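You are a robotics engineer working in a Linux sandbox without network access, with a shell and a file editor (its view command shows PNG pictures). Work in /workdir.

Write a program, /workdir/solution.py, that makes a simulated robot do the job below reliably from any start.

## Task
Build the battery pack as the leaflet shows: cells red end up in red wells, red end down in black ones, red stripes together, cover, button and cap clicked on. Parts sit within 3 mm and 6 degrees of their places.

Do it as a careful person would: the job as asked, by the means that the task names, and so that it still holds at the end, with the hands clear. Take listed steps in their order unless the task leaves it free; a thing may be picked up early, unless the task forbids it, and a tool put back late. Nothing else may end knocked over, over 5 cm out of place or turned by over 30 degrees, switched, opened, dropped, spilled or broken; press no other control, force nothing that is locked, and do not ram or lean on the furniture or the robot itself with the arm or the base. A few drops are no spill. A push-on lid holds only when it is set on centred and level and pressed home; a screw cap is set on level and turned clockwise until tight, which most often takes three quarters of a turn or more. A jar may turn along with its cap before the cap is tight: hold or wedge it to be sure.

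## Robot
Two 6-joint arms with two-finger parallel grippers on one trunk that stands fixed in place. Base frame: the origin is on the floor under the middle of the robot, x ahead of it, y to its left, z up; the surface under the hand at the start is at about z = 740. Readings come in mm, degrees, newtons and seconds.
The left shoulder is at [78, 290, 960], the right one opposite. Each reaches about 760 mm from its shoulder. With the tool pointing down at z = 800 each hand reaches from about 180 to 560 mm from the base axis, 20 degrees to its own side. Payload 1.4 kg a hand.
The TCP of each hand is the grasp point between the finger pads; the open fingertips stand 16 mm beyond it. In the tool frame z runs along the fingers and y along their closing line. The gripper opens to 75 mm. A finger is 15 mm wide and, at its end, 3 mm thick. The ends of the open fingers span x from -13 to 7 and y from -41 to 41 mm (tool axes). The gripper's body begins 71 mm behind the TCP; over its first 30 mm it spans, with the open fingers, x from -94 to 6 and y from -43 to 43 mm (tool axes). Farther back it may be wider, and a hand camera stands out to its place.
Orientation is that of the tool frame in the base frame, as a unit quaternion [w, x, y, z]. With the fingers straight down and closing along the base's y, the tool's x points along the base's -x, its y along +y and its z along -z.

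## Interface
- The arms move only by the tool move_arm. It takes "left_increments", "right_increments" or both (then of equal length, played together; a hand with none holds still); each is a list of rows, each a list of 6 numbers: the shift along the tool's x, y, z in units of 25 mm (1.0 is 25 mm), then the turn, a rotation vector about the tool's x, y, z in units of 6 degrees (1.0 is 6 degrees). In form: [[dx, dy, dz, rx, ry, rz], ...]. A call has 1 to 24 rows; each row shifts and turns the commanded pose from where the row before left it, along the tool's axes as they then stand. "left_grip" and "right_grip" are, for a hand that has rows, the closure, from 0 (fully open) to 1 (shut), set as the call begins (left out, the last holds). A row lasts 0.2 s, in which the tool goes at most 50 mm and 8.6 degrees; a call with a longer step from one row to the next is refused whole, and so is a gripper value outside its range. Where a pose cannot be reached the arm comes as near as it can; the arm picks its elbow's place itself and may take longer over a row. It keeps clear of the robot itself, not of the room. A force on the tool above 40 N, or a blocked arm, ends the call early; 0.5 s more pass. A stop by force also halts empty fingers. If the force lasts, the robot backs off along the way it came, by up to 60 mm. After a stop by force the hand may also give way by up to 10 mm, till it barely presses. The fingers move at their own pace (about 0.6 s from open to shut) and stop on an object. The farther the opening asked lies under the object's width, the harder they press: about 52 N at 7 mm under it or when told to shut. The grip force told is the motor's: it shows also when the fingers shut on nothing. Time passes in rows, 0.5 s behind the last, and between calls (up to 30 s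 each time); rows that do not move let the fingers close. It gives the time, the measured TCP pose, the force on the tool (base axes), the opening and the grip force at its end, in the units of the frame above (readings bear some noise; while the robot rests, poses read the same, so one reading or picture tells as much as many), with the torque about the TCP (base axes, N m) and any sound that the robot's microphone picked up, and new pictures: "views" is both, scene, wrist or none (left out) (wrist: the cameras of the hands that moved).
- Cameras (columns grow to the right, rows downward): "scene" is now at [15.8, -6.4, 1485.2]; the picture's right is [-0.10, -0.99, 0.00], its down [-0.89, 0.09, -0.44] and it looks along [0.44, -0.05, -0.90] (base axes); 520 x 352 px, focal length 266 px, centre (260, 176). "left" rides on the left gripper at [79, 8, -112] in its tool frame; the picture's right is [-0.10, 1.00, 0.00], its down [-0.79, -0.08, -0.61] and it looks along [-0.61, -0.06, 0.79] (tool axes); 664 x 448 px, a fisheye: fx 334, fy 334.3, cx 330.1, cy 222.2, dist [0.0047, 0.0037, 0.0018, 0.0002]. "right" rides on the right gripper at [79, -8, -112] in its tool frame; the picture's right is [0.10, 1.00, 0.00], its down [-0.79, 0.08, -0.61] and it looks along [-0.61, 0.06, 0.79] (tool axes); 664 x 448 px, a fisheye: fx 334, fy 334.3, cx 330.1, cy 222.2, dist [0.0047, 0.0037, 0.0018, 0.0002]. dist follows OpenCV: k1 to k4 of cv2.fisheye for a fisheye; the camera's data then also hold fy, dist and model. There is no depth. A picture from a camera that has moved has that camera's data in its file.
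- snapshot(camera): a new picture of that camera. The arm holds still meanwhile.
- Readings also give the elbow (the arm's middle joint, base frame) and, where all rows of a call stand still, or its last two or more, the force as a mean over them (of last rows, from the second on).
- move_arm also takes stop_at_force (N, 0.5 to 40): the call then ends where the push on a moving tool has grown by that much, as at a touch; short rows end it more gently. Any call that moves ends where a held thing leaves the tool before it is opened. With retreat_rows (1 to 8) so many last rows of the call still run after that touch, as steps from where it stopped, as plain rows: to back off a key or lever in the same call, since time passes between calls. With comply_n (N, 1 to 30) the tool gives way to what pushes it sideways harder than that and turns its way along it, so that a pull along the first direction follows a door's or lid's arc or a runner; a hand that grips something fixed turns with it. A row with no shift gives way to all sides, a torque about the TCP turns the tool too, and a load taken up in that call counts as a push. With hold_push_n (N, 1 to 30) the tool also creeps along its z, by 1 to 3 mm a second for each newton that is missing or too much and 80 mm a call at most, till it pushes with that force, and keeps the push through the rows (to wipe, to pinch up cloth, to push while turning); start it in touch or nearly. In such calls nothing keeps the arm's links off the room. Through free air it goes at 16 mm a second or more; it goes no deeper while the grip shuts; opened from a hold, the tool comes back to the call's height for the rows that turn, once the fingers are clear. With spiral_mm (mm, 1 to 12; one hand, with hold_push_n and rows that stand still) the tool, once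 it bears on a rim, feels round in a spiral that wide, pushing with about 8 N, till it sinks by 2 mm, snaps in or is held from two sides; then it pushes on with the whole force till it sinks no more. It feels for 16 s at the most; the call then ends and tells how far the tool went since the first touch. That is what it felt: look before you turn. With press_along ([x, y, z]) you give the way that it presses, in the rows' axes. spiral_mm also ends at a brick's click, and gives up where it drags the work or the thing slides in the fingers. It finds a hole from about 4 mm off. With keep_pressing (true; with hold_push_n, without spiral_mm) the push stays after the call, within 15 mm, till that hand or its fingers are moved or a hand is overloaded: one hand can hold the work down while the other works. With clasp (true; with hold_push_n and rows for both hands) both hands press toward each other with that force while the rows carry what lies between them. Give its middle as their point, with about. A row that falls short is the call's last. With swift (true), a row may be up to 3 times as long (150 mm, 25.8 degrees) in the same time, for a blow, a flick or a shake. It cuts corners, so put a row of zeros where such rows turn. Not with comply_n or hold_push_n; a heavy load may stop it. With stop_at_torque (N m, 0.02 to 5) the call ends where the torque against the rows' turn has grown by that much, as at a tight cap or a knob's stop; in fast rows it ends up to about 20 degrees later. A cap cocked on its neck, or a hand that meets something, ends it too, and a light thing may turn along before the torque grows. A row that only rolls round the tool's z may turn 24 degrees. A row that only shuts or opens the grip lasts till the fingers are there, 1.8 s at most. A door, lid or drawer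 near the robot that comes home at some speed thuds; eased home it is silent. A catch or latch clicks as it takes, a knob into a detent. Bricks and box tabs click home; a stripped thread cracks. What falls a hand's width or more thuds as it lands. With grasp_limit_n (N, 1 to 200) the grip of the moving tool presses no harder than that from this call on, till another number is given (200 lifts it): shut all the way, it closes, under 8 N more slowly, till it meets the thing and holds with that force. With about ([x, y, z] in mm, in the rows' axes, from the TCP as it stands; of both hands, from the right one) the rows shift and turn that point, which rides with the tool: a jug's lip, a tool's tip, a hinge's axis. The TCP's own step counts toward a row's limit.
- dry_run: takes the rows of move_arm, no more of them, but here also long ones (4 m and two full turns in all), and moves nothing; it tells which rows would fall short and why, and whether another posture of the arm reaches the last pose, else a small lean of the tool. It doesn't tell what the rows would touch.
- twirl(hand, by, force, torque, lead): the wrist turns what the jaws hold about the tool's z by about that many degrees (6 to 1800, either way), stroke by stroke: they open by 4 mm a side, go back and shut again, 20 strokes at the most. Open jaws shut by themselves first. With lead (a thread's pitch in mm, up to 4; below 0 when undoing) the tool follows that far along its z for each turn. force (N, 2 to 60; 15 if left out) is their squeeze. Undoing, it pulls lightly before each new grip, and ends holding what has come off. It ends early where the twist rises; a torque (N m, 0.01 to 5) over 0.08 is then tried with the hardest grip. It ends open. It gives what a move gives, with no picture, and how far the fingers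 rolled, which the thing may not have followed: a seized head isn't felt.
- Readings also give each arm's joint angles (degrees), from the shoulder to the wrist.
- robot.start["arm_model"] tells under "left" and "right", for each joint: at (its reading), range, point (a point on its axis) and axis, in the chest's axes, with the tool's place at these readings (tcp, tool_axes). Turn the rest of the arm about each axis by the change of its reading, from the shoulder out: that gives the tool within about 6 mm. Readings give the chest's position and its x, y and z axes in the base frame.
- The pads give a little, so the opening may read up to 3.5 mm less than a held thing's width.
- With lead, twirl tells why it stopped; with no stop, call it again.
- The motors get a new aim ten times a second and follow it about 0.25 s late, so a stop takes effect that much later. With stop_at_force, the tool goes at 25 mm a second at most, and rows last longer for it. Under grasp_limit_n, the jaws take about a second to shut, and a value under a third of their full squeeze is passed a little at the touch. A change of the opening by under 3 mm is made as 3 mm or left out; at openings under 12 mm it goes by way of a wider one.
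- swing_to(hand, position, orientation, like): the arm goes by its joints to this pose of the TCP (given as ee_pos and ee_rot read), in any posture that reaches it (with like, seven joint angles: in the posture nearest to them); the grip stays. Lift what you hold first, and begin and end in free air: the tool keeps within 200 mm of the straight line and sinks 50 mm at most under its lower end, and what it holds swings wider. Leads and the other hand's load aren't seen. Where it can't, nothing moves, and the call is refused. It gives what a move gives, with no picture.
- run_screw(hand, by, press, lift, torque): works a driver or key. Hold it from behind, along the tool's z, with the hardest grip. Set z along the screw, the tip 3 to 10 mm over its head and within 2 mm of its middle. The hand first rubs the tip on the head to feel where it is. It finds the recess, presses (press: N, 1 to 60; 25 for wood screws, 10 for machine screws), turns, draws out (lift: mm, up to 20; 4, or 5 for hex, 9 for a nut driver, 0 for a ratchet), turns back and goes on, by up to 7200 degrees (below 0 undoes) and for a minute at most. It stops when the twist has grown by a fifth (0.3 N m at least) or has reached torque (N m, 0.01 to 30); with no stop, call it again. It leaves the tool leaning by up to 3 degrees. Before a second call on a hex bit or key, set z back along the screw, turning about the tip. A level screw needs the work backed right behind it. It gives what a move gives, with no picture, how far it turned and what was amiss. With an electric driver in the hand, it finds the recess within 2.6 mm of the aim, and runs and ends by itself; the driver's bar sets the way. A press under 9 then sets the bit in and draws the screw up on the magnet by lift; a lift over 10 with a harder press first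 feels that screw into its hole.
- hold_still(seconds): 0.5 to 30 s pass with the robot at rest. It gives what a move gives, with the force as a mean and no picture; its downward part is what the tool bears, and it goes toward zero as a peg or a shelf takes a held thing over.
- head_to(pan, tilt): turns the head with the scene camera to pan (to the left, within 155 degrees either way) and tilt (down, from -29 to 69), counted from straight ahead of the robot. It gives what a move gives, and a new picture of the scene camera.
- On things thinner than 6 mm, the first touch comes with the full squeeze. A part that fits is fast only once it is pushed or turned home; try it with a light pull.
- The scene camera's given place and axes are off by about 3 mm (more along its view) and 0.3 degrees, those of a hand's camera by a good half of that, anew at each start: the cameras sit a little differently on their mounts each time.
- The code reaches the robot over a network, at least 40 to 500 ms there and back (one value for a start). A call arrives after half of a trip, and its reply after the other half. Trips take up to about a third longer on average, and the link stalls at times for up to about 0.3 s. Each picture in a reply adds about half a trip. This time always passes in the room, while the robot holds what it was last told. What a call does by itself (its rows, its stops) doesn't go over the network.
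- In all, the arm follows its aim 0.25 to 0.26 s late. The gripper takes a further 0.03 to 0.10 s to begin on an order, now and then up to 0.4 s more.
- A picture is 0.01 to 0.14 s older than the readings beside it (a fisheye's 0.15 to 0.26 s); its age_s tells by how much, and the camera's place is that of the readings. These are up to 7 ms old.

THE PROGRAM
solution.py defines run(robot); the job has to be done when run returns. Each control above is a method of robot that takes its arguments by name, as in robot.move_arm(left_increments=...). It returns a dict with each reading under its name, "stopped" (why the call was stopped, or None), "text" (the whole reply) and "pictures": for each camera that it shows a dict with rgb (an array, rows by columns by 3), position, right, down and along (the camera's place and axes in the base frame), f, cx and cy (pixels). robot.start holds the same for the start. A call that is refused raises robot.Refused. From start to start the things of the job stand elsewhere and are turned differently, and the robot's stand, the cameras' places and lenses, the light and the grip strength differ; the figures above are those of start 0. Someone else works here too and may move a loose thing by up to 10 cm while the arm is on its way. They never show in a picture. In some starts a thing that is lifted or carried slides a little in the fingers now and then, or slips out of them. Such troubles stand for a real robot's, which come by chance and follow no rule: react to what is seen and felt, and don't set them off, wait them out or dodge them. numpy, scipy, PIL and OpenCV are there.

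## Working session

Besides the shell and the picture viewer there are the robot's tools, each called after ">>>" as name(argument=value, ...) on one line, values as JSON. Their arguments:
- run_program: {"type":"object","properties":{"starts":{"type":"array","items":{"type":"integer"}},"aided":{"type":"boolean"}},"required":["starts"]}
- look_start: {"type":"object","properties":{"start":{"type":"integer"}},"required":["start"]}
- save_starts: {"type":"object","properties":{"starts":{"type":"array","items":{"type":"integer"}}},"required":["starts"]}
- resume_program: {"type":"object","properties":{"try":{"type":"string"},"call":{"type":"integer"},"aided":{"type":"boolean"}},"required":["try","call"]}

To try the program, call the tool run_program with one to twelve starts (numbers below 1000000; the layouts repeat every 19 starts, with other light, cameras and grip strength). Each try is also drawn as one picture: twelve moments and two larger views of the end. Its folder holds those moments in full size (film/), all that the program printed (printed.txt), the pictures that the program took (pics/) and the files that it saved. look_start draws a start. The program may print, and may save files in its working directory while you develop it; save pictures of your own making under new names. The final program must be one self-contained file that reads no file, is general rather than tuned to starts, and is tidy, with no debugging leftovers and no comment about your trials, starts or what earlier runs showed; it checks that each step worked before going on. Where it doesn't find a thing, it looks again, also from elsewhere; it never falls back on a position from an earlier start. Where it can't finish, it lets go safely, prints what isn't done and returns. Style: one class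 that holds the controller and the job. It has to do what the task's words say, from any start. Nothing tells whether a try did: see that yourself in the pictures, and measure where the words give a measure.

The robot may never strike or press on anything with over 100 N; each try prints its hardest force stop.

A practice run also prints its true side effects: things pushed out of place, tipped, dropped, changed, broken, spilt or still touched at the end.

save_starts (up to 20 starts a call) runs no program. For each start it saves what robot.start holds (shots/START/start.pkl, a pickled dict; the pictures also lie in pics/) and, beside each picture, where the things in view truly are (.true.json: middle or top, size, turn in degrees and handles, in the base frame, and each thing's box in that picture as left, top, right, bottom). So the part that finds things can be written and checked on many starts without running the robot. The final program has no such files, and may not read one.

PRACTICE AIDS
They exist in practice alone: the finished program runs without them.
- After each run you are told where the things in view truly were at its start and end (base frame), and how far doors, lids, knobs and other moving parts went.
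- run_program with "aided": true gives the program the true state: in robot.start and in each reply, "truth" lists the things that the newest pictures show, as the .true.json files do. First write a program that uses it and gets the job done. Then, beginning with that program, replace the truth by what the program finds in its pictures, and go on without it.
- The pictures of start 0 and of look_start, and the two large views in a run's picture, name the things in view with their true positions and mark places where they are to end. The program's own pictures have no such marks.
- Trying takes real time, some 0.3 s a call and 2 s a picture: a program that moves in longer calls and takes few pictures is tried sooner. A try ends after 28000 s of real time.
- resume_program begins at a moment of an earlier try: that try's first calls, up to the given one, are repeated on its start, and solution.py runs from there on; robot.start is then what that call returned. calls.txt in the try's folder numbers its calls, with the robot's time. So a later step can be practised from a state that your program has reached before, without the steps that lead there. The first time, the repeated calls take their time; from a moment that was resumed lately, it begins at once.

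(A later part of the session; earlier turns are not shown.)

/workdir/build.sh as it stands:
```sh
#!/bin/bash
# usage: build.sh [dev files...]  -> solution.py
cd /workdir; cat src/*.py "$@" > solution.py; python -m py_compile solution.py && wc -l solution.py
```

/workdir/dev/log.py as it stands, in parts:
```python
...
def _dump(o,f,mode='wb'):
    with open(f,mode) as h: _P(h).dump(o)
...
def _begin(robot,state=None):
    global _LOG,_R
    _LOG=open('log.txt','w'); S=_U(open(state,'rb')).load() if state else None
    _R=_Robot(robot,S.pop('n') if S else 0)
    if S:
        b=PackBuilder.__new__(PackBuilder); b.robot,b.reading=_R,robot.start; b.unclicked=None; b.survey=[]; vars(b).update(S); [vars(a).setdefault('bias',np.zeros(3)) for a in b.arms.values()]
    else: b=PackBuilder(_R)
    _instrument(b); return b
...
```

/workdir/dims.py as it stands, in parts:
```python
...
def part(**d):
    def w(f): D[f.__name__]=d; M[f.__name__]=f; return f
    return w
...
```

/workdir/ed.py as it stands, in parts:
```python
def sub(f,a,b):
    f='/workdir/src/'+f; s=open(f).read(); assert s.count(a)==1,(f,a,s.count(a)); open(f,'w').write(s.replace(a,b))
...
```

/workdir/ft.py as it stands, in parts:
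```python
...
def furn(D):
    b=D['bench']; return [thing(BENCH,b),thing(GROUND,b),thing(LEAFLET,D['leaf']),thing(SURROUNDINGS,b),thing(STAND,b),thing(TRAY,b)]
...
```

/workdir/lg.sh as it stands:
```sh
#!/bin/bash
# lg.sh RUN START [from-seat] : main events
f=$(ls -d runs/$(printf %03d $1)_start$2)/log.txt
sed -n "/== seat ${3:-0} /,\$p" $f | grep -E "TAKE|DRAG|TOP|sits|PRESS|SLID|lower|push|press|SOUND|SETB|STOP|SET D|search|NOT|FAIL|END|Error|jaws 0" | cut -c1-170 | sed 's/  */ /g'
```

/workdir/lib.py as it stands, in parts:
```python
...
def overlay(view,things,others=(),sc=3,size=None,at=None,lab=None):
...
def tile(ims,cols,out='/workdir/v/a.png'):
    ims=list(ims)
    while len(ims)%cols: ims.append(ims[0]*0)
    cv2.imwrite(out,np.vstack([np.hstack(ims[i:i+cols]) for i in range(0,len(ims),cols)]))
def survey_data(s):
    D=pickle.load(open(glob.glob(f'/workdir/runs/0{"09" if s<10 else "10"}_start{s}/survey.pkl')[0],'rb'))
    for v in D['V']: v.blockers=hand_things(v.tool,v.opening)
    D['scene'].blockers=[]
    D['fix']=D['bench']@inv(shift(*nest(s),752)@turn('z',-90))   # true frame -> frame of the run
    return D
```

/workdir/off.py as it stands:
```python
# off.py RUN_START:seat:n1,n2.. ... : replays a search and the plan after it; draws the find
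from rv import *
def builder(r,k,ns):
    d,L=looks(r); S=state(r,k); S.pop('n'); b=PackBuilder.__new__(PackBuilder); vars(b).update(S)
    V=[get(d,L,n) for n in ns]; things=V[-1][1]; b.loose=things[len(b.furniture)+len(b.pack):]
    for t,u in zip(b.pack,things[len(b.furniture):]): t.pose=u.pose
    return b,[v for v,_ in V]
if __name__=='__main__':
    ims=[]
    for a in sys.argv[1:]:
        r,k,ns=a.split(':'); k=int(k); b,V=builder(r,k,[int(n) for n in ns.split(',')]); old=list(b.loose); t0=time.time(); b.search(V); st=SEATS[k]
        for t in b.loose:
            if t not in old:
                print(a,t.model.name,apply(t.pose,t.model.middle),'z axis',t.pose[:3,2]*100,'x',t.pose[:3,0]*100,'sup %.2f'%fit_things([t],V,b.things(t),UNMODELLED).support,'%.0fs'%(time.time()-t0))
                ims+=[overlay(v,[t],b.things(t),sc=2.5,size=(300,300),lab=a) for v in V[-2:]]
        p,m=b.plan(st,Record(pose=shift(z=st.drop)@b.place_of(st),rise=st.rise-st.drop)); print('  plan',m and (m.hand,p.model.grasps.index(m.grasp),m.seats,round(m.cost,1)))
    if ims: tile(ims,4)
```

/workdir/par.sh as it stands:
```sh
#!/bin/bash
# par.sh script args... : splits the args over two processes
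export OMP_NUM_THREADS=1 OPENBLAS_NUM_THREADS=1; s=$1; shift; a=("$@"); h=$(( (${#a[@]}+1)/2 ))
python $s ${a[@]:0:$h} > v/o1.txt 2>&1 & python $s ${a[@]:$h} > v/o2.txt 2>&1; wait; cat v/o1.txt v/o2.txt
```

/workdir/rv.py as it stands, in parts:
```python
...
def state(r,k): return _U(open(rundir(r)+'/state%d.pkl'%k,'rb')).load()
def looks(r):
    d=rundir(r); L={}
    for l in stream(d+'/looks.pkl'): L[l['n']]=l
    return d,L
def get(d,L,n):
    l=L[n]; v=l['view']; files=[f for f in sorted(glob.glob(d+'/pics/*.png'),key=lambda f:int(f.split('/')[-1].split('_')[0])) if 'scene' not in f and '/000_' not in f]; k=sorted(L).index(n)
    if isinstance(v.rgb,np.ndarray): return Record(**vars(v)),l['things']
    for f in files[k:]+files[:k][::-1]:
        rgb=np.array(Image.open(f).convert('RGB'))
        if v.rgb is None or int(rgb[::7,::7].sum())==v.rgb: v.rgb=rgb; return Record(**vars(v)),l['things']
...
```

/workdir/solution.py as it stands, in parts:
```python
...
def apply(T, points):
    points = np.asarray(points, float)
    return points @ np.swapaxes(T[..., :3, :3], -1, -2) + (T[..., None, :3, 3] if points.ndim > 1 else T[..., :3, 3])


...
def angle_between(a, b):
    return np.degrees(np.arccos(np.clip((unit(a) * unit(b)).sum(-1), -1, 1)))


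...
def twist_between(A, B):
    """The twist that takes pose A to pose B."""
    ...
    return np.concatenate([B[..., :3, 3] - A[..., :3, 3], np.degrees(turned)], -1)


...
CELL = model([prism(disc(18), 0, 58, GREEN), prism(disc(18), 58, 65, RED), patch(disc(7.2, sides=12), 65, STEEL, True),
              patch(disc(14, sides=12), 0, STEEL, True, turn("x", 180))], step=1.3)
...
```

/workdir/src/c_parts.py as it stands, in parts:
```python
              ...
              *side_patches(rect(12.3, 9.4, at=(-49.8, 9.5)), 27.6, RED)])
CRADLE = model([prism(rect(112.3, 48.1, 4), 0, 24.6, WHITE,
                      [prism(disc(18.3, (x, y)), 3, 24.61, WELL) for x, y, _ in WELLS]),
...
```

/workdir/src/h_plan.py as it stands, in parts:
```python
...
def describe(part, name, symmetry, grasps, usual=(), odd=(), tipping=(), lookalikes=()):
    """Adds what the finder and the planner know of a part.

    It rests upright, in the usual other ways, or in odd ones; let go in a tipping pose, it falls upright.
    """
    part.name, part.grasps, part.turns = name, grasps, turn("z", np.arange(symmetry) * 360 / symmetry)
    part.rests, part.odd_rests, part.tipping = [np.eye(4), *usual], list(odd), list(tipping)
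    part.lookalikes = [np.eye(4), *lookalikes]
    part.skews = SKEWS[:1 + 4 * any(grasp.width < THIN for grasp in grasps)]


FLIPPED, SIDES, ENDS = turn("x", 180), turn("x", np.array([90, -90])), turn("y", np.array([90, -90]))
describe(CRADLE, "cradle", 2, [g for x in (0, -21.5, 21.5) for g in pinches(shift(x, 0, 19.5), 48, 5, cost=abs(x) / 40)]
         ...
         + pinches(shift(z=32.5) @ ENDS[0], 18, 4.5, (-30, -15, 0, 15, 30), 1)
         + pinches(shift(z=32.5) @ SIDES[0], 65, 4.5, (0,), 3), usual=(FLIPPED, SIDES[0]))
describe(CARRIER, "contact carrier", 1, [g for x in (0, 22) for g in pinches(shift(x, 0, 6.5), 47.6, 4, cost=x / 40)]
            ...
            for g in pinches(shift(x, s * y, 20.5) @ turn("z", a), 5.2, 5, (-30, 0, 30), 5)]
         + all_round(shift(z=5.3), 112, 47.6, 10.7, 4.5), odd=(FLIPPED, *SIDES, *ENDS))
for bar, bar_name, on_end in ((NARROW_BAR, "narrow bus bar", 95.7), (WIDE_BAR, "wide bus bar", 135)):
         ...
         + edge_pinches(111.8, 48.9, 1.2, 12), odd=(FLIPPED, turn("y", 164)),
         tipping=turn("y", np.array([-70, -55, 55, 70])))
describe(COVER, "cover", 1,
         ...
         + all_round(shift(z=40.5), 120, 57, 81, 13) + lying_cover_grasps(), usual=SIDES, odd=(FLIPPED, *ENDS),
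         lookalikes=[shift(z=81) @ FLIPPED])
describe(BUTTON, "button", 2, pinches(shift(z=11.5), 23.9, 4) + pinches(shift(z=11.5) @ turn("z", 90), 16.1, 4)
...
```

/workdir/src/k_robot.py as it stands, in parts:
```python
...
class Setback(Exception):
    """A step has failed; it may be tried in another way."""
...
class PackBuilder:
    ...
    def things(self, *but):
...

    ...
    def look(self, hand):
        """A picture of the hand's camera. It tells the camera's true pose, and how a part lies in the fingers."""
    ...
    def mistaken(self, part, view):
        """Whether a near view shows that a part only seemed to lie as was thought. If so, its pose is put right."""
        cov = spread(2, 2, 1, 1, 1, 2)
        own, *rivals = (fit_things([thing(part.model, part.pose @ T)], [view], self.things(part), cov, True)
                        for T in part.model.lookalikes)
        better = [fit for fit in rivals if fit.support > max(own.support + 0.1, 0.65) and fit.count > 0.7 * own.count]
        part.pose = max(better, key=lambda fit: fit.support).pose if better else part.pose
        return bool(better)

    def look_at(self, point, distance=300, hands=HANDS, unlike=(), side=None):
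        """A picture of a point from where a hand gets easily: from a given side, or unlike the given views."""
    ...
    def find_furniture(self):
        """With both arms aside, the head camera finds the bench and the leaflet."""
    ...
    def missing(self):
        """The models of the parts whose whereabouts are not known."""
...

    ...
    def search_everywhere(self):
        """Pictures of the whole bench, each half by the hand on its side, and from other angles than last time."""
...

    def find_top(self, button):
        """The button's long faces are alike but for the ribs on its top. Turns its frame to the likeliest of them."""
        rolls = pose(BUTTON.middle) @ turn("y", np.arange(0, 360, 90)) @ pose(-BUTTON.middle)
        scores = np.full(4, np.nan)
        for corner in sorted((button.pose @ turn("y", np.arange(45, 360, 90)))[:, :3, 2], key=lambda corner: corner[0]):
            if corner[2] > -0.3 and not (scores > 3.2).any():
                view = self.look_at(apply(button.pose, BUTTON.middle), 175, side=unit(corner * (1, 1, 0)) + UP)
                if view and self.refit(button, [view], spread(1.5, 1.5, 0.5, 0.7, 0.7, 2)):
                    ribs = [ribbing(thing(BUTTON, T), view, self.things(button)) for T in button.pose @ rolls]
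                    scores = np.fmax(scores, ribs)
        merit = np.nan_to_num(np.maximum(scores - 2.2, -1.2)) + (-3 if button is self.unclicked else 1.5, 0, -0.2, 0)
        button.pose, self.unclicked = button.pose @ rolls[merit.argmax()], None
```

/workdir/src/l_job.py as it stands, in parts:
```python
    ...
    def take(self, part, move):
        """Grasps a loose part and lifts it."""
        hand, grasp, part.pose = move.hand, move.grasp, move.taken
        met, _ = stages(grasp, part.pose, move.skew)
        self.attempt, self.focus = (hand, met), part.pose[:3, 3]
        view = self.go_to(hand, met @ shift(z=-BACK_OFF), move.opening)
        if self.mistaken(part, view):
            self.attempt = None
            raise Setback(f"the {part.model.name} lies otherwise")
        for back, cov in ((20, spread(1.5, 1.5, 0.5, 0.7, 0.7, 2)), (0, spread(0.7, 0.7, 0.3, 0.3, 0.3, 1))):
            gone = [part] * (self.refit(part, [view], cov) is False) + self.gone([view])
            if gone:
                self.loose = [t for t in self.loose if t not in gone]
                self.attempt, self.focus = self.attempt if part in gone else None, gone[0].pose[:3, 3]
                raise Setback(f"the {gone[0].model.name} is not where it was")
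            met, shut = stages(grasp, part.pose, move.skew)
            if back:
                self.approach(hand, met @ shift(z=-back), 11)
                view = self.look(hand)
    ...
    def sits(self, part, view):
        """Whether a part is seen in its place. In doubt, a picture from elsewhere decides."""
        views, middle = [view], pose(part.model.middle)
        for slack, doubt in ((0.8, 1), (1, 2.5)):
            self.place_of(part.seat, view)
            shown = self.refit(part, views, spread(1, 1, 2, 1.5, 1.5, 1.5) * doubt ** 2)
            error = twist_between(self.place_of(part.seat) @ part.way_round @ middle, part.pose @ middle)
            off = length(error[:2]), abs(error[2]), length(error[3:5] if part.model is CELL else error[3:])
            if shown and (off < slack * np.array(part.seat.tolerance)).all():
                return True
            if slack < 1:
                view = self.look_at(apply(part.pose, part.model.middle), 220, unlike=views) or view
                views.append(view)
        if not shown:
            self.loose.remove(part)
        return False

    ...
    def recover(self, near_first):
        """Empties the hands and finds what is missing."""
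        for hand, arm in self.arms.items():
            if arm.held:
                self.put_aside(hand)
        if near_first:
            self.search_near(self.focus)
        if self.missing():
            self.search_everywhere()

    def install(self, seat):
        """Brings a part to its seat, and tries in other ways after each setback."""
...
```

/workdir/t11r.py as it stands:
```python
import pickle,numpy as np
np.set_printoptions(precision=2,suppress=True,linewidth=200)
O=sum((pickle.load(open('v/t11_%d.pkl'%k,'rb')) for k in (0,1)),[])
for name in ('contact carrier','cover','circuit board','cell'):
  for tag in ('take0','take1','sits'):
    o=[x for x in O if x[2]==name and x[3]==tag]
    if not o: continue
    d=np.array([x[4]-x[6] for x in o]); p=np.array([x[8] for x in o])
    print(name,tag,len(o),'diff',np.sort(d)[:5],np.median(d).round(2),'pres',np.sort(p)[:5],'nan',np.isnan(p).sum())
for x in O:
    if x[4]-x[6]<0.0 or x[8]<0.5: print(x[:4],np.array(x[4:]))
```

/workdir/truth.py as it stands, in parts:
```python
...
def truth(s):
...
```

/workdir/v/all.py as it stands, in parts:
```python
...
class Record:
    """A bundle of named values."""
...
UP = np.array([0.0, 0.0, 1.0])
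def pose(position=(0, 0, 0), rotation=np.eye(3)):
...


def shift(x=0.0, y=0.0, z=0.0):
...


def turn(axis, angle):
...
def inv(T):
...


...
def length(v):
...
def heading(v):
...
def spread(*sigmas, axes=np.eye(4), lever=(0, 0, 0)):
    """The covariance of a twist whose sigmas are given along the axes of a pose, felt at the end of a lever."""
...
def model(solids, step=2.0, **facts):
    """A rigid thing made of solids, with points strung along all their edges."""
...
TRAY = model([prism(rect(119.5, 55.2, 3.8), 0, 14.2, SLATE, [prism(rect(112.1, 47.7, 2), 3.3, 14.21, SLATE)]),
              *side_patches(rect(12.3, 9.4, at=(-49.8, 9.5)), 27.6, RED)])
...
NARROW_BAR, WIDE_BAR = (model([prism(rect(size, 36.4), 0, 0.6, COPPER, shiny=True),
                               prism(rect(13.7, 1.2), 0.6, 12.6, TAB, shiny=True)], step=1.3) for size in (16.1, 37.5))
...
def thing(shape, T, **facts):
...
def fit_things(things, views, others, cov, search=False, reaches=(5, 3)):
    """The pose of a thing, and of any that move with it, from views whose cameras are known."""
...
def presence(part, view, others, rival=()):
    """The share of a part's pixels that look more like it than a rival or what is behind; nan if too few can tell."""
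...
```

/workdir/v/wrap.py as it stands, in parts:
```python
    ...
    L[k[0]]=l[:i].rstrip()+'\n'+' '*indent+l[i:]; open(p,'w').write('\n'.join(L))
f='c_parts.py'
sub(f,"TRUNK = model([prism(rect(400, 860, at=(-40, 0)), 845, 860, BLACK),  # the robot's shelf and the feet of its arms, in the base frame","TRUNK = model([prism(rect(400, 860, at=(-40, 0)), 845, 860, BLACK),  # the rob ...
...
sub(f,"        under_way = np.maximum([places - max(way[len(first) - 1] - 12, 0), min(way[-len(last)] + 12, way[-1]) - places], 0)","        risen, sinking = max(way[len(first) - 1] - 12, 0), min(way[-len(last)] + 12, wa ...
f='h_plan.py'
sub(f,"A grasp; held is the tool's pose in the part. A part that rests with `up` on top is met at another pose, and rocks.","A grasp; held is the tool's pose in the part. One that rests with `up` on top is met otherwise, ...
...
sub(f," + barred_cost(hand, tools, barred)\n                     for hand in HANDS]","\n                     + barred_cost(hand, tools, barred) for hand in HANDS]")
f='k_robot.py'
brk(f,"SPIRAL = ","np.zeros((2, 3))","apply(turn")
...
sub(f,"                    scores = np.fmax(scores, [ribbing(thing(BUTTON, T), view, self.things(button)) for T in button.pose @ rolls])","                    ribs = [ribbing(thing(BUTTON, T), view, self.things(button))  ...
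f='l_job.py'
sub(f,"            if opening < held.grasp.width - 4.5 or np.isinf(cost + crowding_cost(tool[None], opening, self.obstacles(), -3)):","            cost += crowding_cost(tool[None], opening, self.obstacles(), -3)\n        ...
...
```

```bash
cd /workdir && sed -i "s/todo=\[\]$/todo=[]; name='x'/" t11.py && export OMP_NUM_THREADS=1 OPENBLAS_NUM_THREADS=1; time (python t11.py 0 & python t11.py 1; wait); python t11r.py
```

```text
contact carrier take0 40 diff [-0.18  0.11  0.12  0.12  0.12] 0.2 pres [0.17 0.62 0.63 0.64 0.65] nan 6
contact carrier take1 36 diff [-0.19  0.07  0.12  0.13  0.13] 0.19 pres [0.16 0.56 0.56 0.59 0.63] nan 4
contact carrier sits 134 diff [-0.26 -0.16 -0.    0.03  0.04] 0.17 pres [0.23 0.38 0.39 0.4  0.4 ] nan 30
cover take0 60 diff [0.09 0.15 0.16 0.16 0.16] 0.23 pres [0.31 0.33 0.35 0.52 0.54] nan 0
cover take1 60 diff [0.03 0.08 0.1  0.15 0.15] 0.23 pres [0.23 0.26 0.3  0.58 0.61] nan 2
cover sits 18 diff [0.23 0.23 0.24 0.26 0.29] 0.33 pres [0.72 0.81 0.9  0.91 0.91] nan 0
circuit board take0 44 diff [0.04 0.04 0.38 0.39 0.39] 0.44 pres [0.82 0.82 0.83 0.83 0.85] nan 2
circuit board take1 44 diff [0.02 0.04 0.37 0.37 0.39] 0.44 pres [0.68 0.7  0.71 0.72 0.73] nan 2
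circuit board sits 33 diff [0.33 0.35 0.37 0.4  0.41] 0.47 pres [0.82 0.83 0.83 0.83 0.84] nan 0
cell take0 140 diff [0.12 0.12 0.13 0.14 0.14] 0.22 pres [0.86 0.86 0.86 0.87 0.87] nan 0
cell take1 140 diff [0.04 0.06 0.07 0.08 0.08] 0.19 pres [0.46 0.54 0.65 0.69 0.69] nan 0
cell sits 87 diff [0.1  0.13 0.14 0.14 0.16] 0.29 pres [0.7  0.75 0.77 0.81 0.83] nan 0
('026_60', 206, 'contact carrier', 'sits') [  0.48 362.     0.32 356.     0.4 ]
('027_78', 68, 'cell', 'take1') [  0.75 160.     0.67 142.     0.46]
('027_78', 307, 'contact carrier', 'sits') [  0.35 213.     0.36 232.     0.39]
('027_84', 285, 'contact carrier', 'sits') [  0.5  324.     0.34 370.     0.45]
('027_88', 244, 'contact carrier', 'sits') [  0.5  250.     0.42 240.     0.48]
('027_92', 239, 'contact carrier', 'sits') [  0.56 438.     0.41 445.     0.47]
('027_92', 272, 'cover', 'take0') [  0.68 747.     0.41 745.     0.35]
('027_92', 273, 'cover', 'take1') [  0.63 776.     0.41 763.     0.26]
('027_92', 281, 'cover', 'take0') [  0.65 756.     0.42 746.     0.33]
('027_92', 282, 'cover', 'take1') [  0.64 758.     0.41 761.     0.3 ]
('029_102', 229, 'contact carrier', 'sits') [  0.52 408.     0.4  381.     0.49]
('029_112', 215, 'contact carrier', 'sits') [  0.61 306.     0.44 337.     0.38]
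('026_59', 266, 'contact carrier', 'sits') [  0.41 217.     0.31 290.     0.42]
('027_77', 399, 'contact carrier', 'sits') [  0.56 341.     0.37 339.     0.4 ]
('029_104', 182, 'contact carrier', 'sits') [  0.67 188.     0.58 179.     0.4 ]
('029_111', 243, 'cover', 'take0') [  0.67 750.     0.41 740.     0.31]
('029_111', 244, 'cover', 'take1') [  0.65 766.     0.43 763.     0.23]
('029_96', 159, 'contact carrier', 'take0') [  0.63 481.     0.81 507.     0.17]
('029_96', 160, 'contact carrier', 'take1') [  0.61 495.     0.79 529.     0.16]
('029_96', 170, 'contact carrier', 'sits') [  0.66 477.     0.82 469.     0.23]
('029_96', 186, 'contact carrier', 'sits') [  0.55 358.     0.81 397.      nan]
('029_99', 202, 'contact carrier', 'sits') [  0.5  375.     0.33 394.     0.45]
real	2m25.131s
user	4m18.419s
sys	0m13.266s
```

```bash
cd /workdir && cat > t12.py <<'E'
from ft import *
for s in map(int,sys.argv[1:]):
    D=survey_data(s); known=furn(D); tray=known.pop(); b=D['bench']
    V=sorted(D['V'],key=lambda v:length(v.pose[:3,3]-b[:3,3]))[:5]
    f=[fit_things([thing(TRAY,b@T)],V,known,spread(2,2,1,1,1,2),True) for T in (np.eye(4),turn('z',180))]
    print(s,'%.2f %.2f'%(f[0].support,f[1].support),np.array([presence(tray,v,known,[thing(TRAY,b@turn('z',180))]) for v in V]).round(2))
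E
./par.sh t12.py $(seq 0 18); python - <<'E'
from truth import *
import collections
print([[t['yaw'] for t in truth(s) if 'shell' in t['name']] for s in range(19)])
E
```

```text
0 0.75 0.74 [nan nan nan nan nan]
1 0.84 0.84 [nan nan nan nan nan]
2 0.90 0.89 [nan nan nan nan nan]
3 0.84 0.83 [nan nan nan nan nan]
4 0.75 0.75 [nan nan nan nan nan]
5 0.90 0.89 [nan nan nan nan nan]
6 0.89 0.89 [nan nan nan nan nan]
7 0.85 0.85 [nan nan nan nan nan]
8 0.75 0.75 [nan nan nan nan nan]
9 0.90 0.89 [nan nan nan nan nan]
10 0.79 0.77 [nan nan nan nan nan]
11 0.89 0.88 [nan nan nan nan nan]
12 0.77 0.76 [nan nan nan nan nan]
13 0.88 0.88 [nan nan nan nan nan]
14 0.89 0.88 [nan nan nan nan nan]
15 0.89 0.89 [nan nan nan nan nan]
16 0.80 0.79 [nan nan nan nan nan]
17 0.84 0.83 [nan nan nan nan nan]
18 0.84 0.84 [nan nan nan nan nan]
[[], [], [], [], [], [], [], [], [], [], [], [], [], [], [], [], [], [], []]
```

```bash
cd /workdir && python - <<'E'
from ed import *
f='h_plan.py'
sub(f,'''FLIPPED, SIDES, ENDS = turn("x", 180), turn("x", np.array([90, -90])), turn("y", np.array([90, -90]))''','''FLIPPED, REVERSED = turn("x", 180), turn("z", 180)
SIDES, ENDS = turn("x", np.array([90, -90])), turn("y", np.array([90, -90]))''')
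sub(f,"usual=(FLIPPED, SIDES[0]))","usual=(FLIPPED, SIDES[0]),\n         lookalikes=[shift(z=65) @ FLIPPED])")
sub(f,"odd=(FLIPPED, *SIDES, *ENDS))","odd=(FLIPPED, *SIDES, *ENDS), lookalikes=[REVERSED])")
sub(f,"""np.array([-70, -55, 55, 70])))""","""np.array([-70, -55, 55, 70])), lookalikes=[REVERSED])""")
sub(f,"lookalikes=[shift(z=81) @ FLIPPED])","lookalikes=[REVERSED, shift(z=81) @ FLIPPED])")
sub(f,"let go in a tipping pose, it falls upright.\n","let go in a tipping pose, it falls upright.\n    The lookalikes are the poses, in its own frame, in which it may be mistaken to lie.\n")
f='k_robot.py'
sub(f,"max(own.support + 0.1, 0.65)","max(own.support + 0.06, 0.62)")
sub(f,"    def find_top(self, button):",'''    def find_red_end(self):
        """The tray fits its nest either way round. A slanting view tells at which end its red stripe is."""
        tray = self.pack[0]
        view = self.look_at(tray.pose[:3, 3], 220, side=UP - tray.pose[:3, 1])
        if view and presence(thing(TRAY_STRIPES, tray.pose @ REVERSED), view, self.things()) > 0.6:
            tray.pose = tray.pose @ REVERSED

    def find_top(self, button):''')
sub('c_parts.py',"CRADLE = model","TRAY_STRIPES = model(TRAY.solids[1:])\nCRADLE = model")
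f='l_job.py'
sub(f,"            self.search_everywhere()\n            for seat","            self.search_everywhere()\n            self.find_red_end()\n            for seat")
sub(f,'''        if self.mistaken(part, view):
            self.attempt = None
            raise Setback(f"the {part.model.name} lies otherwise")
''','')
sub(f,'''            gone = [part] * (''','''            if self.mistaken(part, view):
                self.attempt = None
                raise Setback(f"the {part.model.name} lies otherwise")
            gone = [part] * (''')
sub(f,'''        """Whether a part is seen in its place. In doubt, a picture from elsewhere decides."""
''','''        """Whether a part is seen in its place, the right way round. In doubt, a picture from elsewhere decides."""
        if self.mistaken(part, view):
            return False
''')
E
./build.sh; sed -n '/^describe(CRADLE/,/^describe(CAP/p' src/h_plan.py; cat > dev/tray.py <<'E'
def run(robot):
    b=_begin(robot); b.find_furniture(); T=b.pack[0].pose; b.pack[0].pose=T@REVERSED
    b.search_everywhere(); look=b.look; seen=[]
    b.look=lambda h:(seen.append(look(h)),seen[-1])[1]
    b.find_red_end(); print('flipped back',np.allclose(T,b.pack[0].pose),'missing',len(b.missing()),'other end %.2f'%presence(thing(TRAY_STRIPES,T@REVERSED),seen[-1],b.things()))
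    b.pack[0].pose=T@REVERSED; print('own end %.2f'%presence(thing(TRAY_STRIPES,T),seen[-1],b.things()))
    _dump(dict(survey=[Record(**{**vars(v)}) for v in b.survey],things=b.things()),'sv.pkl')
E
cat t8.py; export OMP_NUM_THREADS=1; python t8.py 29_96
```

```text
2083 solution.py
describe(CRADLE, "cradle", 2, [g for x in (0, -21.5, 21.5) for g in pinches(shift(x, 0, 19.5), 48, 5, cost=abs(x) / 40)]
         + well_pinches() + all_ways(shift(z=12.3), (112, 48, 24.6), 6), odd=(FLIPPED, SIDES[0], ENDS[0]),
         lookalikes=shift(np.array([-PITCH, PITCH])))
describe(CELL, "cell", 24,
         [g for end in (shift(z=59.5), shift(z=5.5) @ FLIPPED) for g in pinches(end, 18, 5.5, range(0, 31, 15))]
         + [g for end in (shift(z=57), shift(z=8) @ FLIPPED) for g in pinches(end, 18, 4.5, (45, 55))]
         + pinches(shift(z=32.5) @ ENDS[0], 18, 4.5, (-30, -15, 0, 15, 30), 1)
         + pinches(shift(z=32.5) @ SIDES[0], 65, 4.5, (0,), 3), usual=(FLIPPED, SIDES[0]),
         lookalikes=[shift(z=65) @ FLIPPED])
describe(CARRIER, "contact carrier", 1, [g for x in (0, 22) for g in pinches(shift(x, 0, 6.5), 47.6, 4, cost=x / 40)]
         + [g for x, y in PINS for s in (1, -1) for a in range(0, 180, 30)
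            for g in pinches(shift(x, s * y, 20.5) @ turn("z", a), 5.2, 5, (-30, 0, 30), 5)]
         + all_round(shift(z=5.3), 112, 47.6, 10.7, 4.5), odd=(FLIPPED, *SIDES, *ENDS), lookalikes=[REVERSED])
for bar, bar_name, on_end in ((NARROW_BAR, "narrow bus bar", 95.7), (WIDE_BAR, "wide bus bar", 135)):
    describe(bar, bar_name, 2, pinches(shift(z=8), 1.2, 4.5) + edge_pinches(*np.ptp(bar.corners, axis=0)[:2], 0.6, 12)
             + edge_pinches(*np.ptp(bar.corners, axis=0)[1::-1], 0.6, 12, turn("z", 90)),
             odd=(turn("x", 147), turn("y", on_end)),
             tipping=[turn(axis, angle) for axis in "xy" for angle in (35, 50, 62)],
             lookalikes=[turn("z", 90)] * (bar is WIDE_BAR))
describe(CIRCUIT, "circuit board", 1,
         [g for a in (0, 90) for g in pinches(shift(-11, 0, 11.5) @ turn("z", a), 25.3, 5.5)]
         + edge_pinches(111.8, 48.9, 1.2, 12), odd=(FLIPPED, turn("y", 164)),
         tipping=turn("y", np.array([-70, -55, 55, 70])), lookalikes=[REVERSED])
describe(COVER, "cover", 1,
         [g for x in (0, -25, 25) for g in pinches(shift(x, 0, 68), 57, 10, cost=abs(x) / 40, gap=18)]
         + all_round(shift(z=40.5), 120, 57, 81, 13) + lying_cover_grasps(), usual=SIDES, odd=(FLIPPED, *ENDS),
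         lookalikes=[REVERSED, shift(z=81) @ FLIPPED])
describe(BUTTON, "button", 2, pinches(shift(z=11.5), 23.9, 4) + pinches(shift(z=11.5) @ turn("z", 90), 16.1, 4)
         + all_ways(shift(z=7.7), (16.1, 23.9, 15.5), 4), odd=(SIDES[0], ENDS[0]))
describe(CAP, "cap", 4, pinches(shift(z=9), 34, 3.7) + all_ways(shift(z=6.3), (34, 34, 12.7), 4), odd=(SIDES[0],))
# replays the first survey of runs against the program's later takes
from off import *
for r in sys.argv[1:]:
    d,L=looks(r); S=state(r,0); ns=[n for n in sorted(L) if n<=S['n']]; t0=time.time()
    S.pop('n'); b=PackBuilder.__new__(PackBuilder); vars(b).update(S); V=[get(d,L,n)[0] for n in ns]; old=b.loose; b.loose=[]
    G=PackBuilder.search.__globals__; f=G['find_parts']; rounds=[]
    def spy(w,*a,**k):
        x=f(w,*a,**k); rounds.append(('T' if k['thorough'] else '')+str(len(x))+(str([t.model.name for t in x]) if k['thorough'] else '')); return x
    G['find_parts']=spy; b.search(V); G['find_parts']=f; msg=[]
    for t in b.loose:
        e=min([length(apply(t.pose,t.model.middle)-apply(u.pose,u.model.middle)) for u in old if u.model is t.model] or [999])
        if e>2: msg.append('%s %s z %s'%(t.model.name,apply(inv(b.bench.pose)@t.pose,t.model.middle),t.pose[:3,2]))
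    print(r,len(b.loose),rounds,'%.0fs'%(time.time()-t0),msg,flush=True)
29_96 19 ['2', '11', '6'] 56s []
```

```bash
cd /workdir && python - <<'E'
s=open('t8.py').read()
s=s.replace("        if e>2:","        u=min([u for u in old if u.model is t.model] or [t],key=lambda u:length(apply(t.pose,t.model.middle)-apply(u.pose,u.model.middle)))\n        a=angle_between(t.pose[:3,2],u.pose[:3,2]) if t.model is CELL else length(twist_between(t.pose,u.pose@t.model.turns)[:,3:]).min()\n        if a>8: msg.append('%s turned %.0f'%(t.model.name,a))\n        if e>2:")
open('t8.py','w').write(s)
E
cp solution.py v/plain.py; grep -n "solution" lib.py | head -3; time ./par.sh t8.py 29_{95,96,97,99,102,104,105,107,109,111,112,113} 26_{59,60,62,63,65,68} | cut -c1-200
```

```text
29_95 19 ['2', '11', '6'] 49s []
29_96 19 ['2', '11', '6'] 60s ['contact carrier turned 180']
29_97 19 ['2', '11', '6'] 52s []
29_99 19 ['2', '11', '6'] 53s []
29_102 19 ['2', '11', '6'] 57s []
29_104 19 ['2', '11', '6'] 49s []
29_105 19 ['2', '11', '6'] 49s []
29_107 19 ['2', '11', '5', "T1['narrow bus bar']"] 68s []
29_109 19 ['2', '11', '6'] 54s []
29_111 19 ['2', '11', '6'] 56s []
29_112 19 ['2', '11', '6'] 53s []
29_113 19 ['2', '11', '6'] 58s []
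26_59 19 ['2', '11', '5', "T1['button']"] 64s []
26_60 19 ['2', '11', '6'] 49s []
26_62 19 ['2', '11', '5', "T1['wide bus bar']"] 63s []
26_63 19 ['2', '11', '6'] 51s []
26_65 19 ['2', '11', '6'] 50s ['button turned 90', 'wide bus bar turned 71', 'wide bus bar [ 318.7 -130.     6.6] z [-0. -0.  1.]']
26_68 19 ['2', '11', '6'] 46s []
real	8m11.197s
user	15m38.156s
sys	0m32.477s
```

```bash
cd /workdir && ./lg.sh 26 65 12 | head -24; python - <<'E'
from rv import *
from truth import *
S=state('26_65',0); b=S['bench'].pose
for t in S['loose']:
    if t.model is WIDE_BAR: print(apply(t.pose,t.model.middle),apply(inv(b)@t.pose,t.model.middle),heading(t.pose[:3,0]),t.pose[:3,2])
print([(t['centre'],t['yaw']) for t in truth(8) if 'wide' in t['name']])
E
./build.sh dev/log.py dev/tray.py
```

```text
172 504s TAKE narrow bus bar right grasp 4 w 1.2 skew 0 seats True cost 6.2 [184. 52.3 0.3]
176 515s jaws 0.0 -> 0.4, 56 N
180 527s lower False height 2.8 off [-0.4 -1.5]
181 533s push 4 N moved [ 3.9 0.1 -0.2 -1.5 0.2 -0.1] F [-2 -1 2]
184 539s lower False height 3.0 off [-0.8 -1.3]
185 545s push 4 N moved [ 2.4 2. 0.3 0.6 0.1 -0.2] F [2 4 4]
188 550s lower False height 2.8 off [-3. 0.3]
189 556s push 4 N moved [-0.7 -4. -2.9 -0.3 0.8 0. ] F [0 2 4]
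190 558s lower True height 0.1 off [ 0.2 -0.5]
193 562s sits True [-0.4 -1.1 0.7 2.2 0.4 0.3] pack [nan nan nan nan nan nan nan nan nan nan nan nan 88.]
193 562s TAKE wide bus bar right grasp 9 w 1.2 skew 0 seats True cost 6.7 [301.9 -39.2 0.4]
198 577s jaws 0.0 -> 0.4, 56 N
203 592s lower False height 4.1 off [ 0.9 -0.7]
204 598s push 4 N moved [-0. 0.6 -3.1 0.1 0.4 0.1] F [-4 -4 3]
205 600s lower True height 0.5 off [-1.6 -0.7]
210 613s sits True [-0.5 1.6 0.6 -0.2 0.1 -0.2] pack [nan nan 91. nan nan nan nan 89. nan nan nan nan 86. 99.]
210 613s SETBACK no wide bus bar can be taken
213 630s search: missing ['wide bus bar'] cpu 1
214 636s search: missing [] cpu 7
214 636s TAKE wide bus bar right grasp 21 w 36.4 skew 0 seats False cost 62.6 [ 327. -123.4 11.4]
215 652s refit bar 0.20/143/nan [-2.2 0.6 -0.9 -0.2 0.1 -0.2] NOT SHOWN
215 652s SETBACK the wide bus bar is not where it was
217 659s search: missing [] cpu 8
217 659s TAKE wide bus bar right grasp 6 w 1.2 skew 0 seats True cost 6.6 [ 319. -129.8 0.8]
[ 348.2 -255.1  755.5] [301.9 -39.2   6.7] -77.638658523037 [-0. -0.  1.]
[ 507.  -310.3  755.8] [357.2 119.6   7. ] -144.6407223286261 [ 0. -0.  1.]
[([347.0, -258.0, 759.0], 102.0), ([256.0, -275.0, 759.0], -149.0)]
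2202 solution.py
```

>>> run_program(starts=[0,1,2,9,14,18], aided=true)

```text
start 0: the program ran to its end; ended at 94 s after 21 calls; force stops 0; side effects: none; picture: runs/030_start0/film.png
truly, at the start (base frame, mm): cell cradle middle [415.0, 82.0, 764.0], turned -69.0 degrees; lithium cell middle [243.0, 83.0, 784.0], turned -112.0 degrees; lithium cell middle [338.0, 84.0, 784.0], turned -90.0 degrees; lithium cell middle [284.0, 134.0, 784.0], turned -90.0 degrees; lithium cell middle [338.0, 134.0, 784.0], turned -90.0 degrees; lithium cell middle [284.0, 184.0, 784.0], turned -90.0 degrees; lithium cell middle [338.0, 184.0, 784.0], turned -90.0 degrees; lithium cell middle [284.0, 234.0, 784.0], turned -90.0 degrees; lithium cell middle [392.0, 232.0, 784.0], turned 177.0 degrees; lithium cell middle [279.0, 322.0, 784.0], turned -103.0 degrees; lithium cell middle [338.0, 284.0, 784.0], turned -90.0 degrees; contact carrier middle [368.0, -423.0, 767.0], turned 94.0 degrees; narrow bus bar middle [454.0, -124.0, 759.0], turned -172.0 degrees; wide bus bar middle [529.0, -396.0, 747.0], turned -144.0 degrees; wide bus bar middle [359.0, -297.0, 759.0], turned -54.0 degrees; circuit board middle [271.0, -221.0, 770.0], turned -90.0 degrees
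truly, at the end (base frame, mm): cell cradle middle [415.0, 82.0, 764.0], turned -69.0 degrees; lithium cell middle [243.0, 83.0, 784.0], turned -112.0 degrees; lithium cell middle [338.0, 84.0, 784.0], turned -90.0 degrees; lithium cell middle [284.0, 134.0, 784.0], turned -90.0 degrees; lithium cell middle [338.0, 134.0, 784.0], turned -90.0 degrees; lithium cell middle [284.0, 184.0, 784.0], turned -90.0 degrees; lithium cell middle [338.0, 184.0, 784.0], turned -90.0 degrees; lithium cell middle [284.0, 234.0, 784.0], turned -90.0 degrees; lithium cell middle [392.0, 232.0, 784.0], turned 177.0 degrees; lithium cell middle [279.0, 322.0, 784.0], turned -103.0 degrees; lithium cell middle [338.0, 284.0, 784.0], turned -90.0 degrees; contact carrier middle [368.0, -423.0, 767.0], turned 94.0 degrees; narrow bus bar middle [454.0, -124.0, 759.0], turned -172.0 degrees; wide bus bar middle [529.0, -396.0, 747.0], turned -144.0 degrees; wide bus bar middle [359.0, -297.0, 759.0], turned -54.0 degrees; circuit board middle [271.0, -221.0, 770.0], turned -90.0 degrees
flipped back False missing 0 other end nan
own end nan

start 1: the program ran to its end; ended at 89 s after 20 calls; force stops 0; side effects: none; picture: runs/030_start1/film.png
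truly, at the start (base frame, mm): cell cradle middle [189.0, 378.0, 759.0], turned 90.0 degrees; lithium cell middle [188.0, 138.0, 772.0], turned -107.0 degrees; lithium cell middle [338.0, 184.0, 784.0], turned -90.0 degrees; lithium cell middle [284.0, 234.0, 784.0], turned -90.0 degrees; lithium cell middle [338.0, 234.0, 784.0], turned -90.0 degrees; lithium cell middle [284.0, 284.0, 784.0], turned -90.0 degrees; lithium cell middle [418.0, 289.0, 784.0], turned 145.0 degrees; lithium cell middle [284.0, 334.0, 784.0], turned -90.0 degrees; lithium cell middle [338.0, 334.0, 784.0], turned -90.0 degrees; lithium cell middle [284.0, 429.0, 784.0], turned -138.0 degrees; lithium cell middle [338.0, 384.0, 784.0], turned -90.0 degrees; contact carrier middle [466.0, -209.0, 767.0], turned 18.0 degrees; narrow bus bar middle [344.0, -338.0, 759.0], turned -168.0 degrees; wide bus bar middle [331.0, -273.0, 759.0], turned -1.0 degrees; wide bus bar middle [338.0, -185.0, 759.0], turned 31.0 degrees; circuit board middle [271.0, -121.0, 770.0], turned -90.0 degrees
truly, at the end (base frame, mm): cell cradle middle [189.0, 378.0, 759.0], turned 90.0 degrees; lithium cell middle [188.0, 138.0, 772.0], turned -107.0 degrees; lithium cell middle [338.0, 184.0, 784.0], turned -90.0 degrees; lithium cell middle [284.0, 234.0, 784.0], turned -90.0 degrees; lithium cell middle [338.0, 234.0, 784.0], turned -90.0 degrees; lithium cell middle [284.0, 284.0, 784.0], turned -90.0 degrees; lithium cell middle [418.0, 289.0, 784.0], turned 145.0 degrees; lithium cell middle [284.0, 334.0, 784.0], turned -90.0 degrees; lithium cell middle [338.0, 334.0, 784.0], turned -90.0 degrees; lithium cell middle [284.0, 429.0, 784.0], turned -138.0 degrees; lithium cell middle [338.0, 384.0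, 784.0], turned -90.0 degrees; contact carrier middle [466.0, -209.0, 767.0], turned 18.0 degrees; narrow bus bar middle [344.0, -338.0, 759.0], turned -168.0 degrees; wide bus bar middle [331.0, -273.0, 759.0], turned -1.0 degrees; wide bus bar middle [338.0, -185.0, 759.0], turned 31.0 degrees; circuit board middle [271.0, -121.0, 770.0], turned -90.0 degrees
flipped back False missing 0 other end nan
own end nan

start 2: the program ran to its end; ended at 90 s after 21 calls; force stops 0; side effects: none; picture: runs/030_start2/film.png
truly, at the start (base frame, mm): cell cradle middle [562.0, 344.0, 764.0], turned 127.0 degrees; lithium cell middle [434.0, 234.0, 784.0], turned -90.0 degrees; lithium cell middle [488.0, 234.0, 784.0], turned -90.0 degrees; lithium cell middle [434.0, 284.0, 784.0], turned -90.0 degrees; lithium cell middle [488.0, 284.0, 784.0], turned -90.0 degrees; lithium cell middle [434.0, 334.0, 784.0], turned -90.0 degrees; lithium cell middle [488.0, 334.0, 784.0], turned -90.0 degrees; lithium cell middle [434.0, 384.0, 784.0], turned -90.0 degrees; lithium cell middle [488.0, 384.0, 784.0], turned -90.0 degrees; lithium cell middle [366.0, 507.0, 772.0], turned 150.0 degrees; lithium cell middle [488.0, 434.0, 784.0], turned -90.0 degrees; contact carrier middle [620.0, 21.0, 767.0], turned 78.0 degrees; narrow bus bar middle [544.0, -134.0, 759.0], turned 138.0 degrees; wide bus bar middle [598.0, -77.0, 759.0], turned 65.0 degrees; wide bus bar middle [476.0, -171.0, 759.0], turned -114.0 degrees; circuit board middle [421.0, -71.0, 770.0], turned -90.0 degrees
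truly, at the end (base frame, mm): cell cradle middle [562.0, 344.0, 764.0], turned 127.0 degrees; lithium cell middle [434.0, 234.0, 784.0], turned -90.0 degrees; lithium cell middle [488.0, 234.0, 784.0], turned -90.0 degrees; lithium cell middle [434.0, 284.0, 784.0], turned -90.0 degrees; lithium cell middle [488.0, 284.0, 784.0], turned -90.0 degrees; lithium cell middle [434.0, 334.0, 784.0], turned -90.0 degrees; lithium cell middle [488.0, 334.0, 784.0], turned -90.0 degrees; lithium cell middle [434.0, 384.0, 784.0], turned -90.0 degrees; lithium cell middle [488.0, 384.0, 784.0], turned -90.0 degrees; lithium cell middle [366.0, 507.0, 772.0], turned 150.0 degrees; lithium cell middle [488.0, 434.0, 784.0], turned -90.0 degrees; contact carrier middle [620.0, 21.0, 767.0], turned 78.0 degrees; narrow bus bar middle [544.0, -134.0, 759.0], turned 138.0 degrees; wide bus bar middle [598.0, -77.0, 759.0], turned 65.0 degrees; wide bus bar middle [476.0, -171.0, 759.0], turned -114.0 degrees; circuit board middle [421.0, -71.0, 770.0], turned -90.0 degrees
flipped back False missing 0 other end nan
own end nan

start 9: the program ran to its end; ended at 87 s after 20 calls; force stops 0; side effects: none; picture: runs/030_start9/film.png
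truly, at the start (base frame, mm): cell cradle middle [640.0, 188.0, 764.0], turned 89.0 degrees; lithium cell middle [434.0, 84.0, 784.0], turned -90.0 degrees; lithium cell middle [488.0, 84.0, 784.0], turned -90.0 degrees; lithium cell middle [434.0, 134.0, 784.0], turned -90.0 degrees; lithium cell middle [488.0, 134.0, 784.0], turned -90.0 degrees; lithium cell middle [402.0, 179.0, 784.0], turned 72.0 degrees; lithium cell middle [532.0, 189.0, 784.0], turned -98.0 degrees; lithium cell middle [434.0, 234.0, 784.0], turned -90.0 degrees; lithium cell middle [488.0, 234.0, 784.0], turned -90.0 degrees; lithium cell middle [436.0, 373.0, 772.0], turned 127.0 degrees; lithium cell middle [488.0, 284.0, 784.0], turned -90.0 degrees; contact carrier middle [611.0, -245.0, 767.0], turned -146.0 degrees; narrow bus bar middle [499.0, -298.0, 759.0], turned 118.0 degrees; wide bus bar middle [516.0, -222.0, 759.0], turned -93.0 degrees; wide bus bar middle [504.0, -383.0, 759.0], turned 113.0 degrees; circuit board middle [421.0, -221.0, 770.0], turned -90.0 degrees
truly, at the end (base frame, mm): cell cradle middle [640.0, 188.0, 764.0], turned 89.0 degrees; lithium cell middle [434.0, 84.0, 784.0], turned -90.0 degrees; lithium cell middle [488.0, 84.0, 784.0], turned -90.0 degrees; lithium cell middle [434.0, 134.0, 784.0], turned -90.0 degrees; lithium cell middle [488.0, 134.0, 784.0], turned -90.0 degrees; lithium cell middle [402.0, 179.0, 784.0], turned 72.0 degrees; lithium cell middle [532.0, 189.0, 784.0], turned -98.0 degrees; lithium cell middle [434.0, 234.0, 784.0], turned -90.0 degrees; lithium cell middle [488.0, 234.0, 784.0], turned -90.0 degrees; lithium cell middle [436.0, 373.0, 772.0], turned 127.0 degrees; lithium cell middle [488.0, 284.0, 784.0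], turned -90.0 degrees; contact carrier middle [611.0, -245.0, 767.0], turned -146.0 degrees; narrow bus bar middle [499.0, -298.0, 759.0], turned 118.0 degrees; wide bus bar middle [516.0, -222.0, 759.0], turned -93.0 degrees; wide bus bar middle [504.0, -383.0, 759.0], turned 113.0 degrees; circuit board middle [421.0, -221.0, 770.0], turned -90.0 degrees
flipped back False missing 0 other end nan
own end nan

start 14: the program ran to its end; ended at 87 s after 21 calls; force stops 0; side effects: none; picture: runs/030_start14/film.png
truly, at the start (base frame, mm): cell cradle middle [629.0, 252.0, 764.0], turned -104.0 degrees; lithium cell middle [334.0, 237.0, 772.0], turned -11.0 degrees; lithium cell middle [488.0, 284.0, 784.0], turned -90.0 degrees; lithium cell middle [434.0, 334.0, 784.0], turned -90.0 degrees; lithium cell middle [488.0, 334.0, 784.0], turned -90.0 degrees; lithium cell middle [434.0, 384.0, 784.0], turned -90.0 degrees; lithium cell middle [537.0, 392.0, 784.0], turned 167.0 degrees; lithium cell middle [434.0, 434.0, 784.0], turned -90.0 degrees; lithium cell middle [488.0, 434.0, 784.0], turned -90.0 degrees; lithium cell middle [376.0, 478.0, 784.0], turned 24.0 degrees; lithium cell middle [488.0, 484.0, 784.0], turned -90.0 degrees; contact carrier middle [601.0, -21.0, 767.0], turned -90.0 degrees; narrow bus bar middle [504.0, -26.0, 759.0], turned -19.0 degrees; wide bus bar middle [531.0, -210.0, 759.0], turned -16.0 degrees; wide bus bar middle [490.0, -84.0, 759.0], turned 153.0 degrees; circuit board middle [421.0, -21.0, 770.0], turned -90.0 degrees
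truly, at the end (base frame, mm): cell cradle middle [629.0, 252.0, 764.0], turned -104.0 degrees; lithium cell middle [334.0, 237.0, 772.0], turned -11.0 degrees; lithium cell middle [488.0, 284.0, 784.0], turned -90.0 degrees; lithium cell middle [434.0, 334.0, 784.0], turned -90.0 degrees; lithium cell middle [488.0, 334.0, 784.0], turned -90.0 degrees; lithium cell middle [434.0, 384.0, 784.0], turned -90.0 degrees; lithium cell middle [537.0, 392.0, 784.0], turned 167.0 degrees; lithium cell middle [434.0, 434.0, 784.0], turned -90.0 degrees; lithium cell middle [488.0, 434.0, 784.0], turned -90.0 degrees; lithium cell middle [376.0, 478.0, 784.0], turned 24.0 degrees; lithium cell middle [488.0, 484.0, 784.0], turned -90.0 degrees; contact carrier middle [601.0, -21.0, 767.0], turned -90.0 degrees; narrow bus bar middle [504.0, -26.0, 759.0], turned -19.0 degrees; wide bus bar middle [531.0, -210.0, 759.0], turned -16.0 degrees; wide bus bar middle [490.0, -84.0, 759.0], turned 153.0 degrees; circuit board middle [421.0, -21.0, 770.0], turned -90.0 degrees
flipped back False missing 0 other end nan
own end nan

start 18: the program ran to its end; ended at 98 s after 21 calls; force stops 0; side effects: none; picture: runs/030_start18/film.png
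truly, at the start (base frame, mm): cell cradle middle [517.0, 361.0, 764.0], turned 8.0 degrees; lithium cell middle [334.0, 284.0, 784.0], turned -90.0 degrees; lithium cell middle [388.0, 284.0, 784.0], turned -90.0 degrees; lithium cell middle [334.0, 334.0, 784.0], turned -90.0 degrees; lithium cell middle [388.0, 334.0, 784.0], turned -90.0 degrees; lithium cell middle [267.0, 362.0, 784.0], turned -125.0 degrees; lithium cell middle [388.0, 384.0, 784.0], turned -90.0 degrees; lithium cell middle [334.0, 434.0, 784.0], turned -90.0 degrees; lithium cell middle [388.0, 434.0, 784.0], turned -90.0 degrees; lithium cell middle [320.0, 598.0, 749.0], turned 0.0 degrees; lithium cell middle [388.0, 484.0, 784.0], turned -90.0 degrees; contact carrier middle [472.0, -21.0, 767.0], turned -54.0 degrees; narrow bus bar middle [378.0, -74.0, 759.0], turned 170.0 degrees; wide bus bar middle [406.0, -157.0, 759.0], turned -40.0 degrees; wide bus bar middle [355.0, -284.0, 747.0], turned -97.0 degrees; circuit board middle [321.0, -21.0, 770.0], turned -90.0 degrees
truly, at the end (base frame, mm): cell cradle middle [517.0, 361.0, 764.0], turned 8.0 degrees; lithium cell middle [334.0, 284.0, 784.0], turned -90.0 degrees; lithium cell middle [388.0, 284.0, 784.0], turned -90.0 degrees; lithium cell middle [334.0, 334.0, 784.0], turned -90.0 degrees; lithium cell middle [388.0, 334.0, 784.0], turned -90.0 degrees; lithium cell middle [267.0, 362.0, 784.0], turned -125.0 degrees; lithium cell middle [388.0, 384.0, 784.0], turned -90.0 degrees; lithium cell middle [334.0, 434.0, 784.0], turned -90.0 degrees; lithium cell middle [388.0, 434.0, 784.0], turned -90.0 degrees; lithium cell middle [320.0, 598.0, 749.0], turned 0.0 degrees; lithium cell middle [388.0, 484.0, 784.0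], turned -90.0 degrees; contact carrier middle [472.0, -21.0, 767.0], turned -54.0 degrees; narrow bus bar middle [378.0, -74.0, 759.0], turned 170.0 degrees; wide bus bar middle [406.0, -157.0, 759.0], turned -40.0 degrees; wide bus bar middle [355.0, -284.0, 747.0], turned -97.0 degrees; circuit board middle [321.0, -21.0, 770.0], turned -90.0 degrees
flipped back False missing 0 other end nan
own end nan
```

```bash
cd /workdir && ./build.sh >/dev/null; cat > t13.py <<'E'
from rv import *
ims=[]
for s in (0,1,2,9,14,18):
    d,L=looks('30_%d'%s); n=max(L); v,things=get(d,L,n); tray=[t for t in things if t.model is TRAY][0]
    ims.append(overlay(v,[],[],sc=2,size=(520,300),at=tray.pose[:3,3],lab=str(s)))
    print(apply(inv(tray.pose),v.pose[:3,3]))
tile(ims,3)
E
python t13.py
```

```text
[ 79.8 -54.3 195.2]
[-83.  -51.8 197.2]
[ 56.9 -21.  209. ]
[-14.    0.5 217.6]
[ 55.1 -19.4 207.4]
[ 11.3 -10.  217.1]
```

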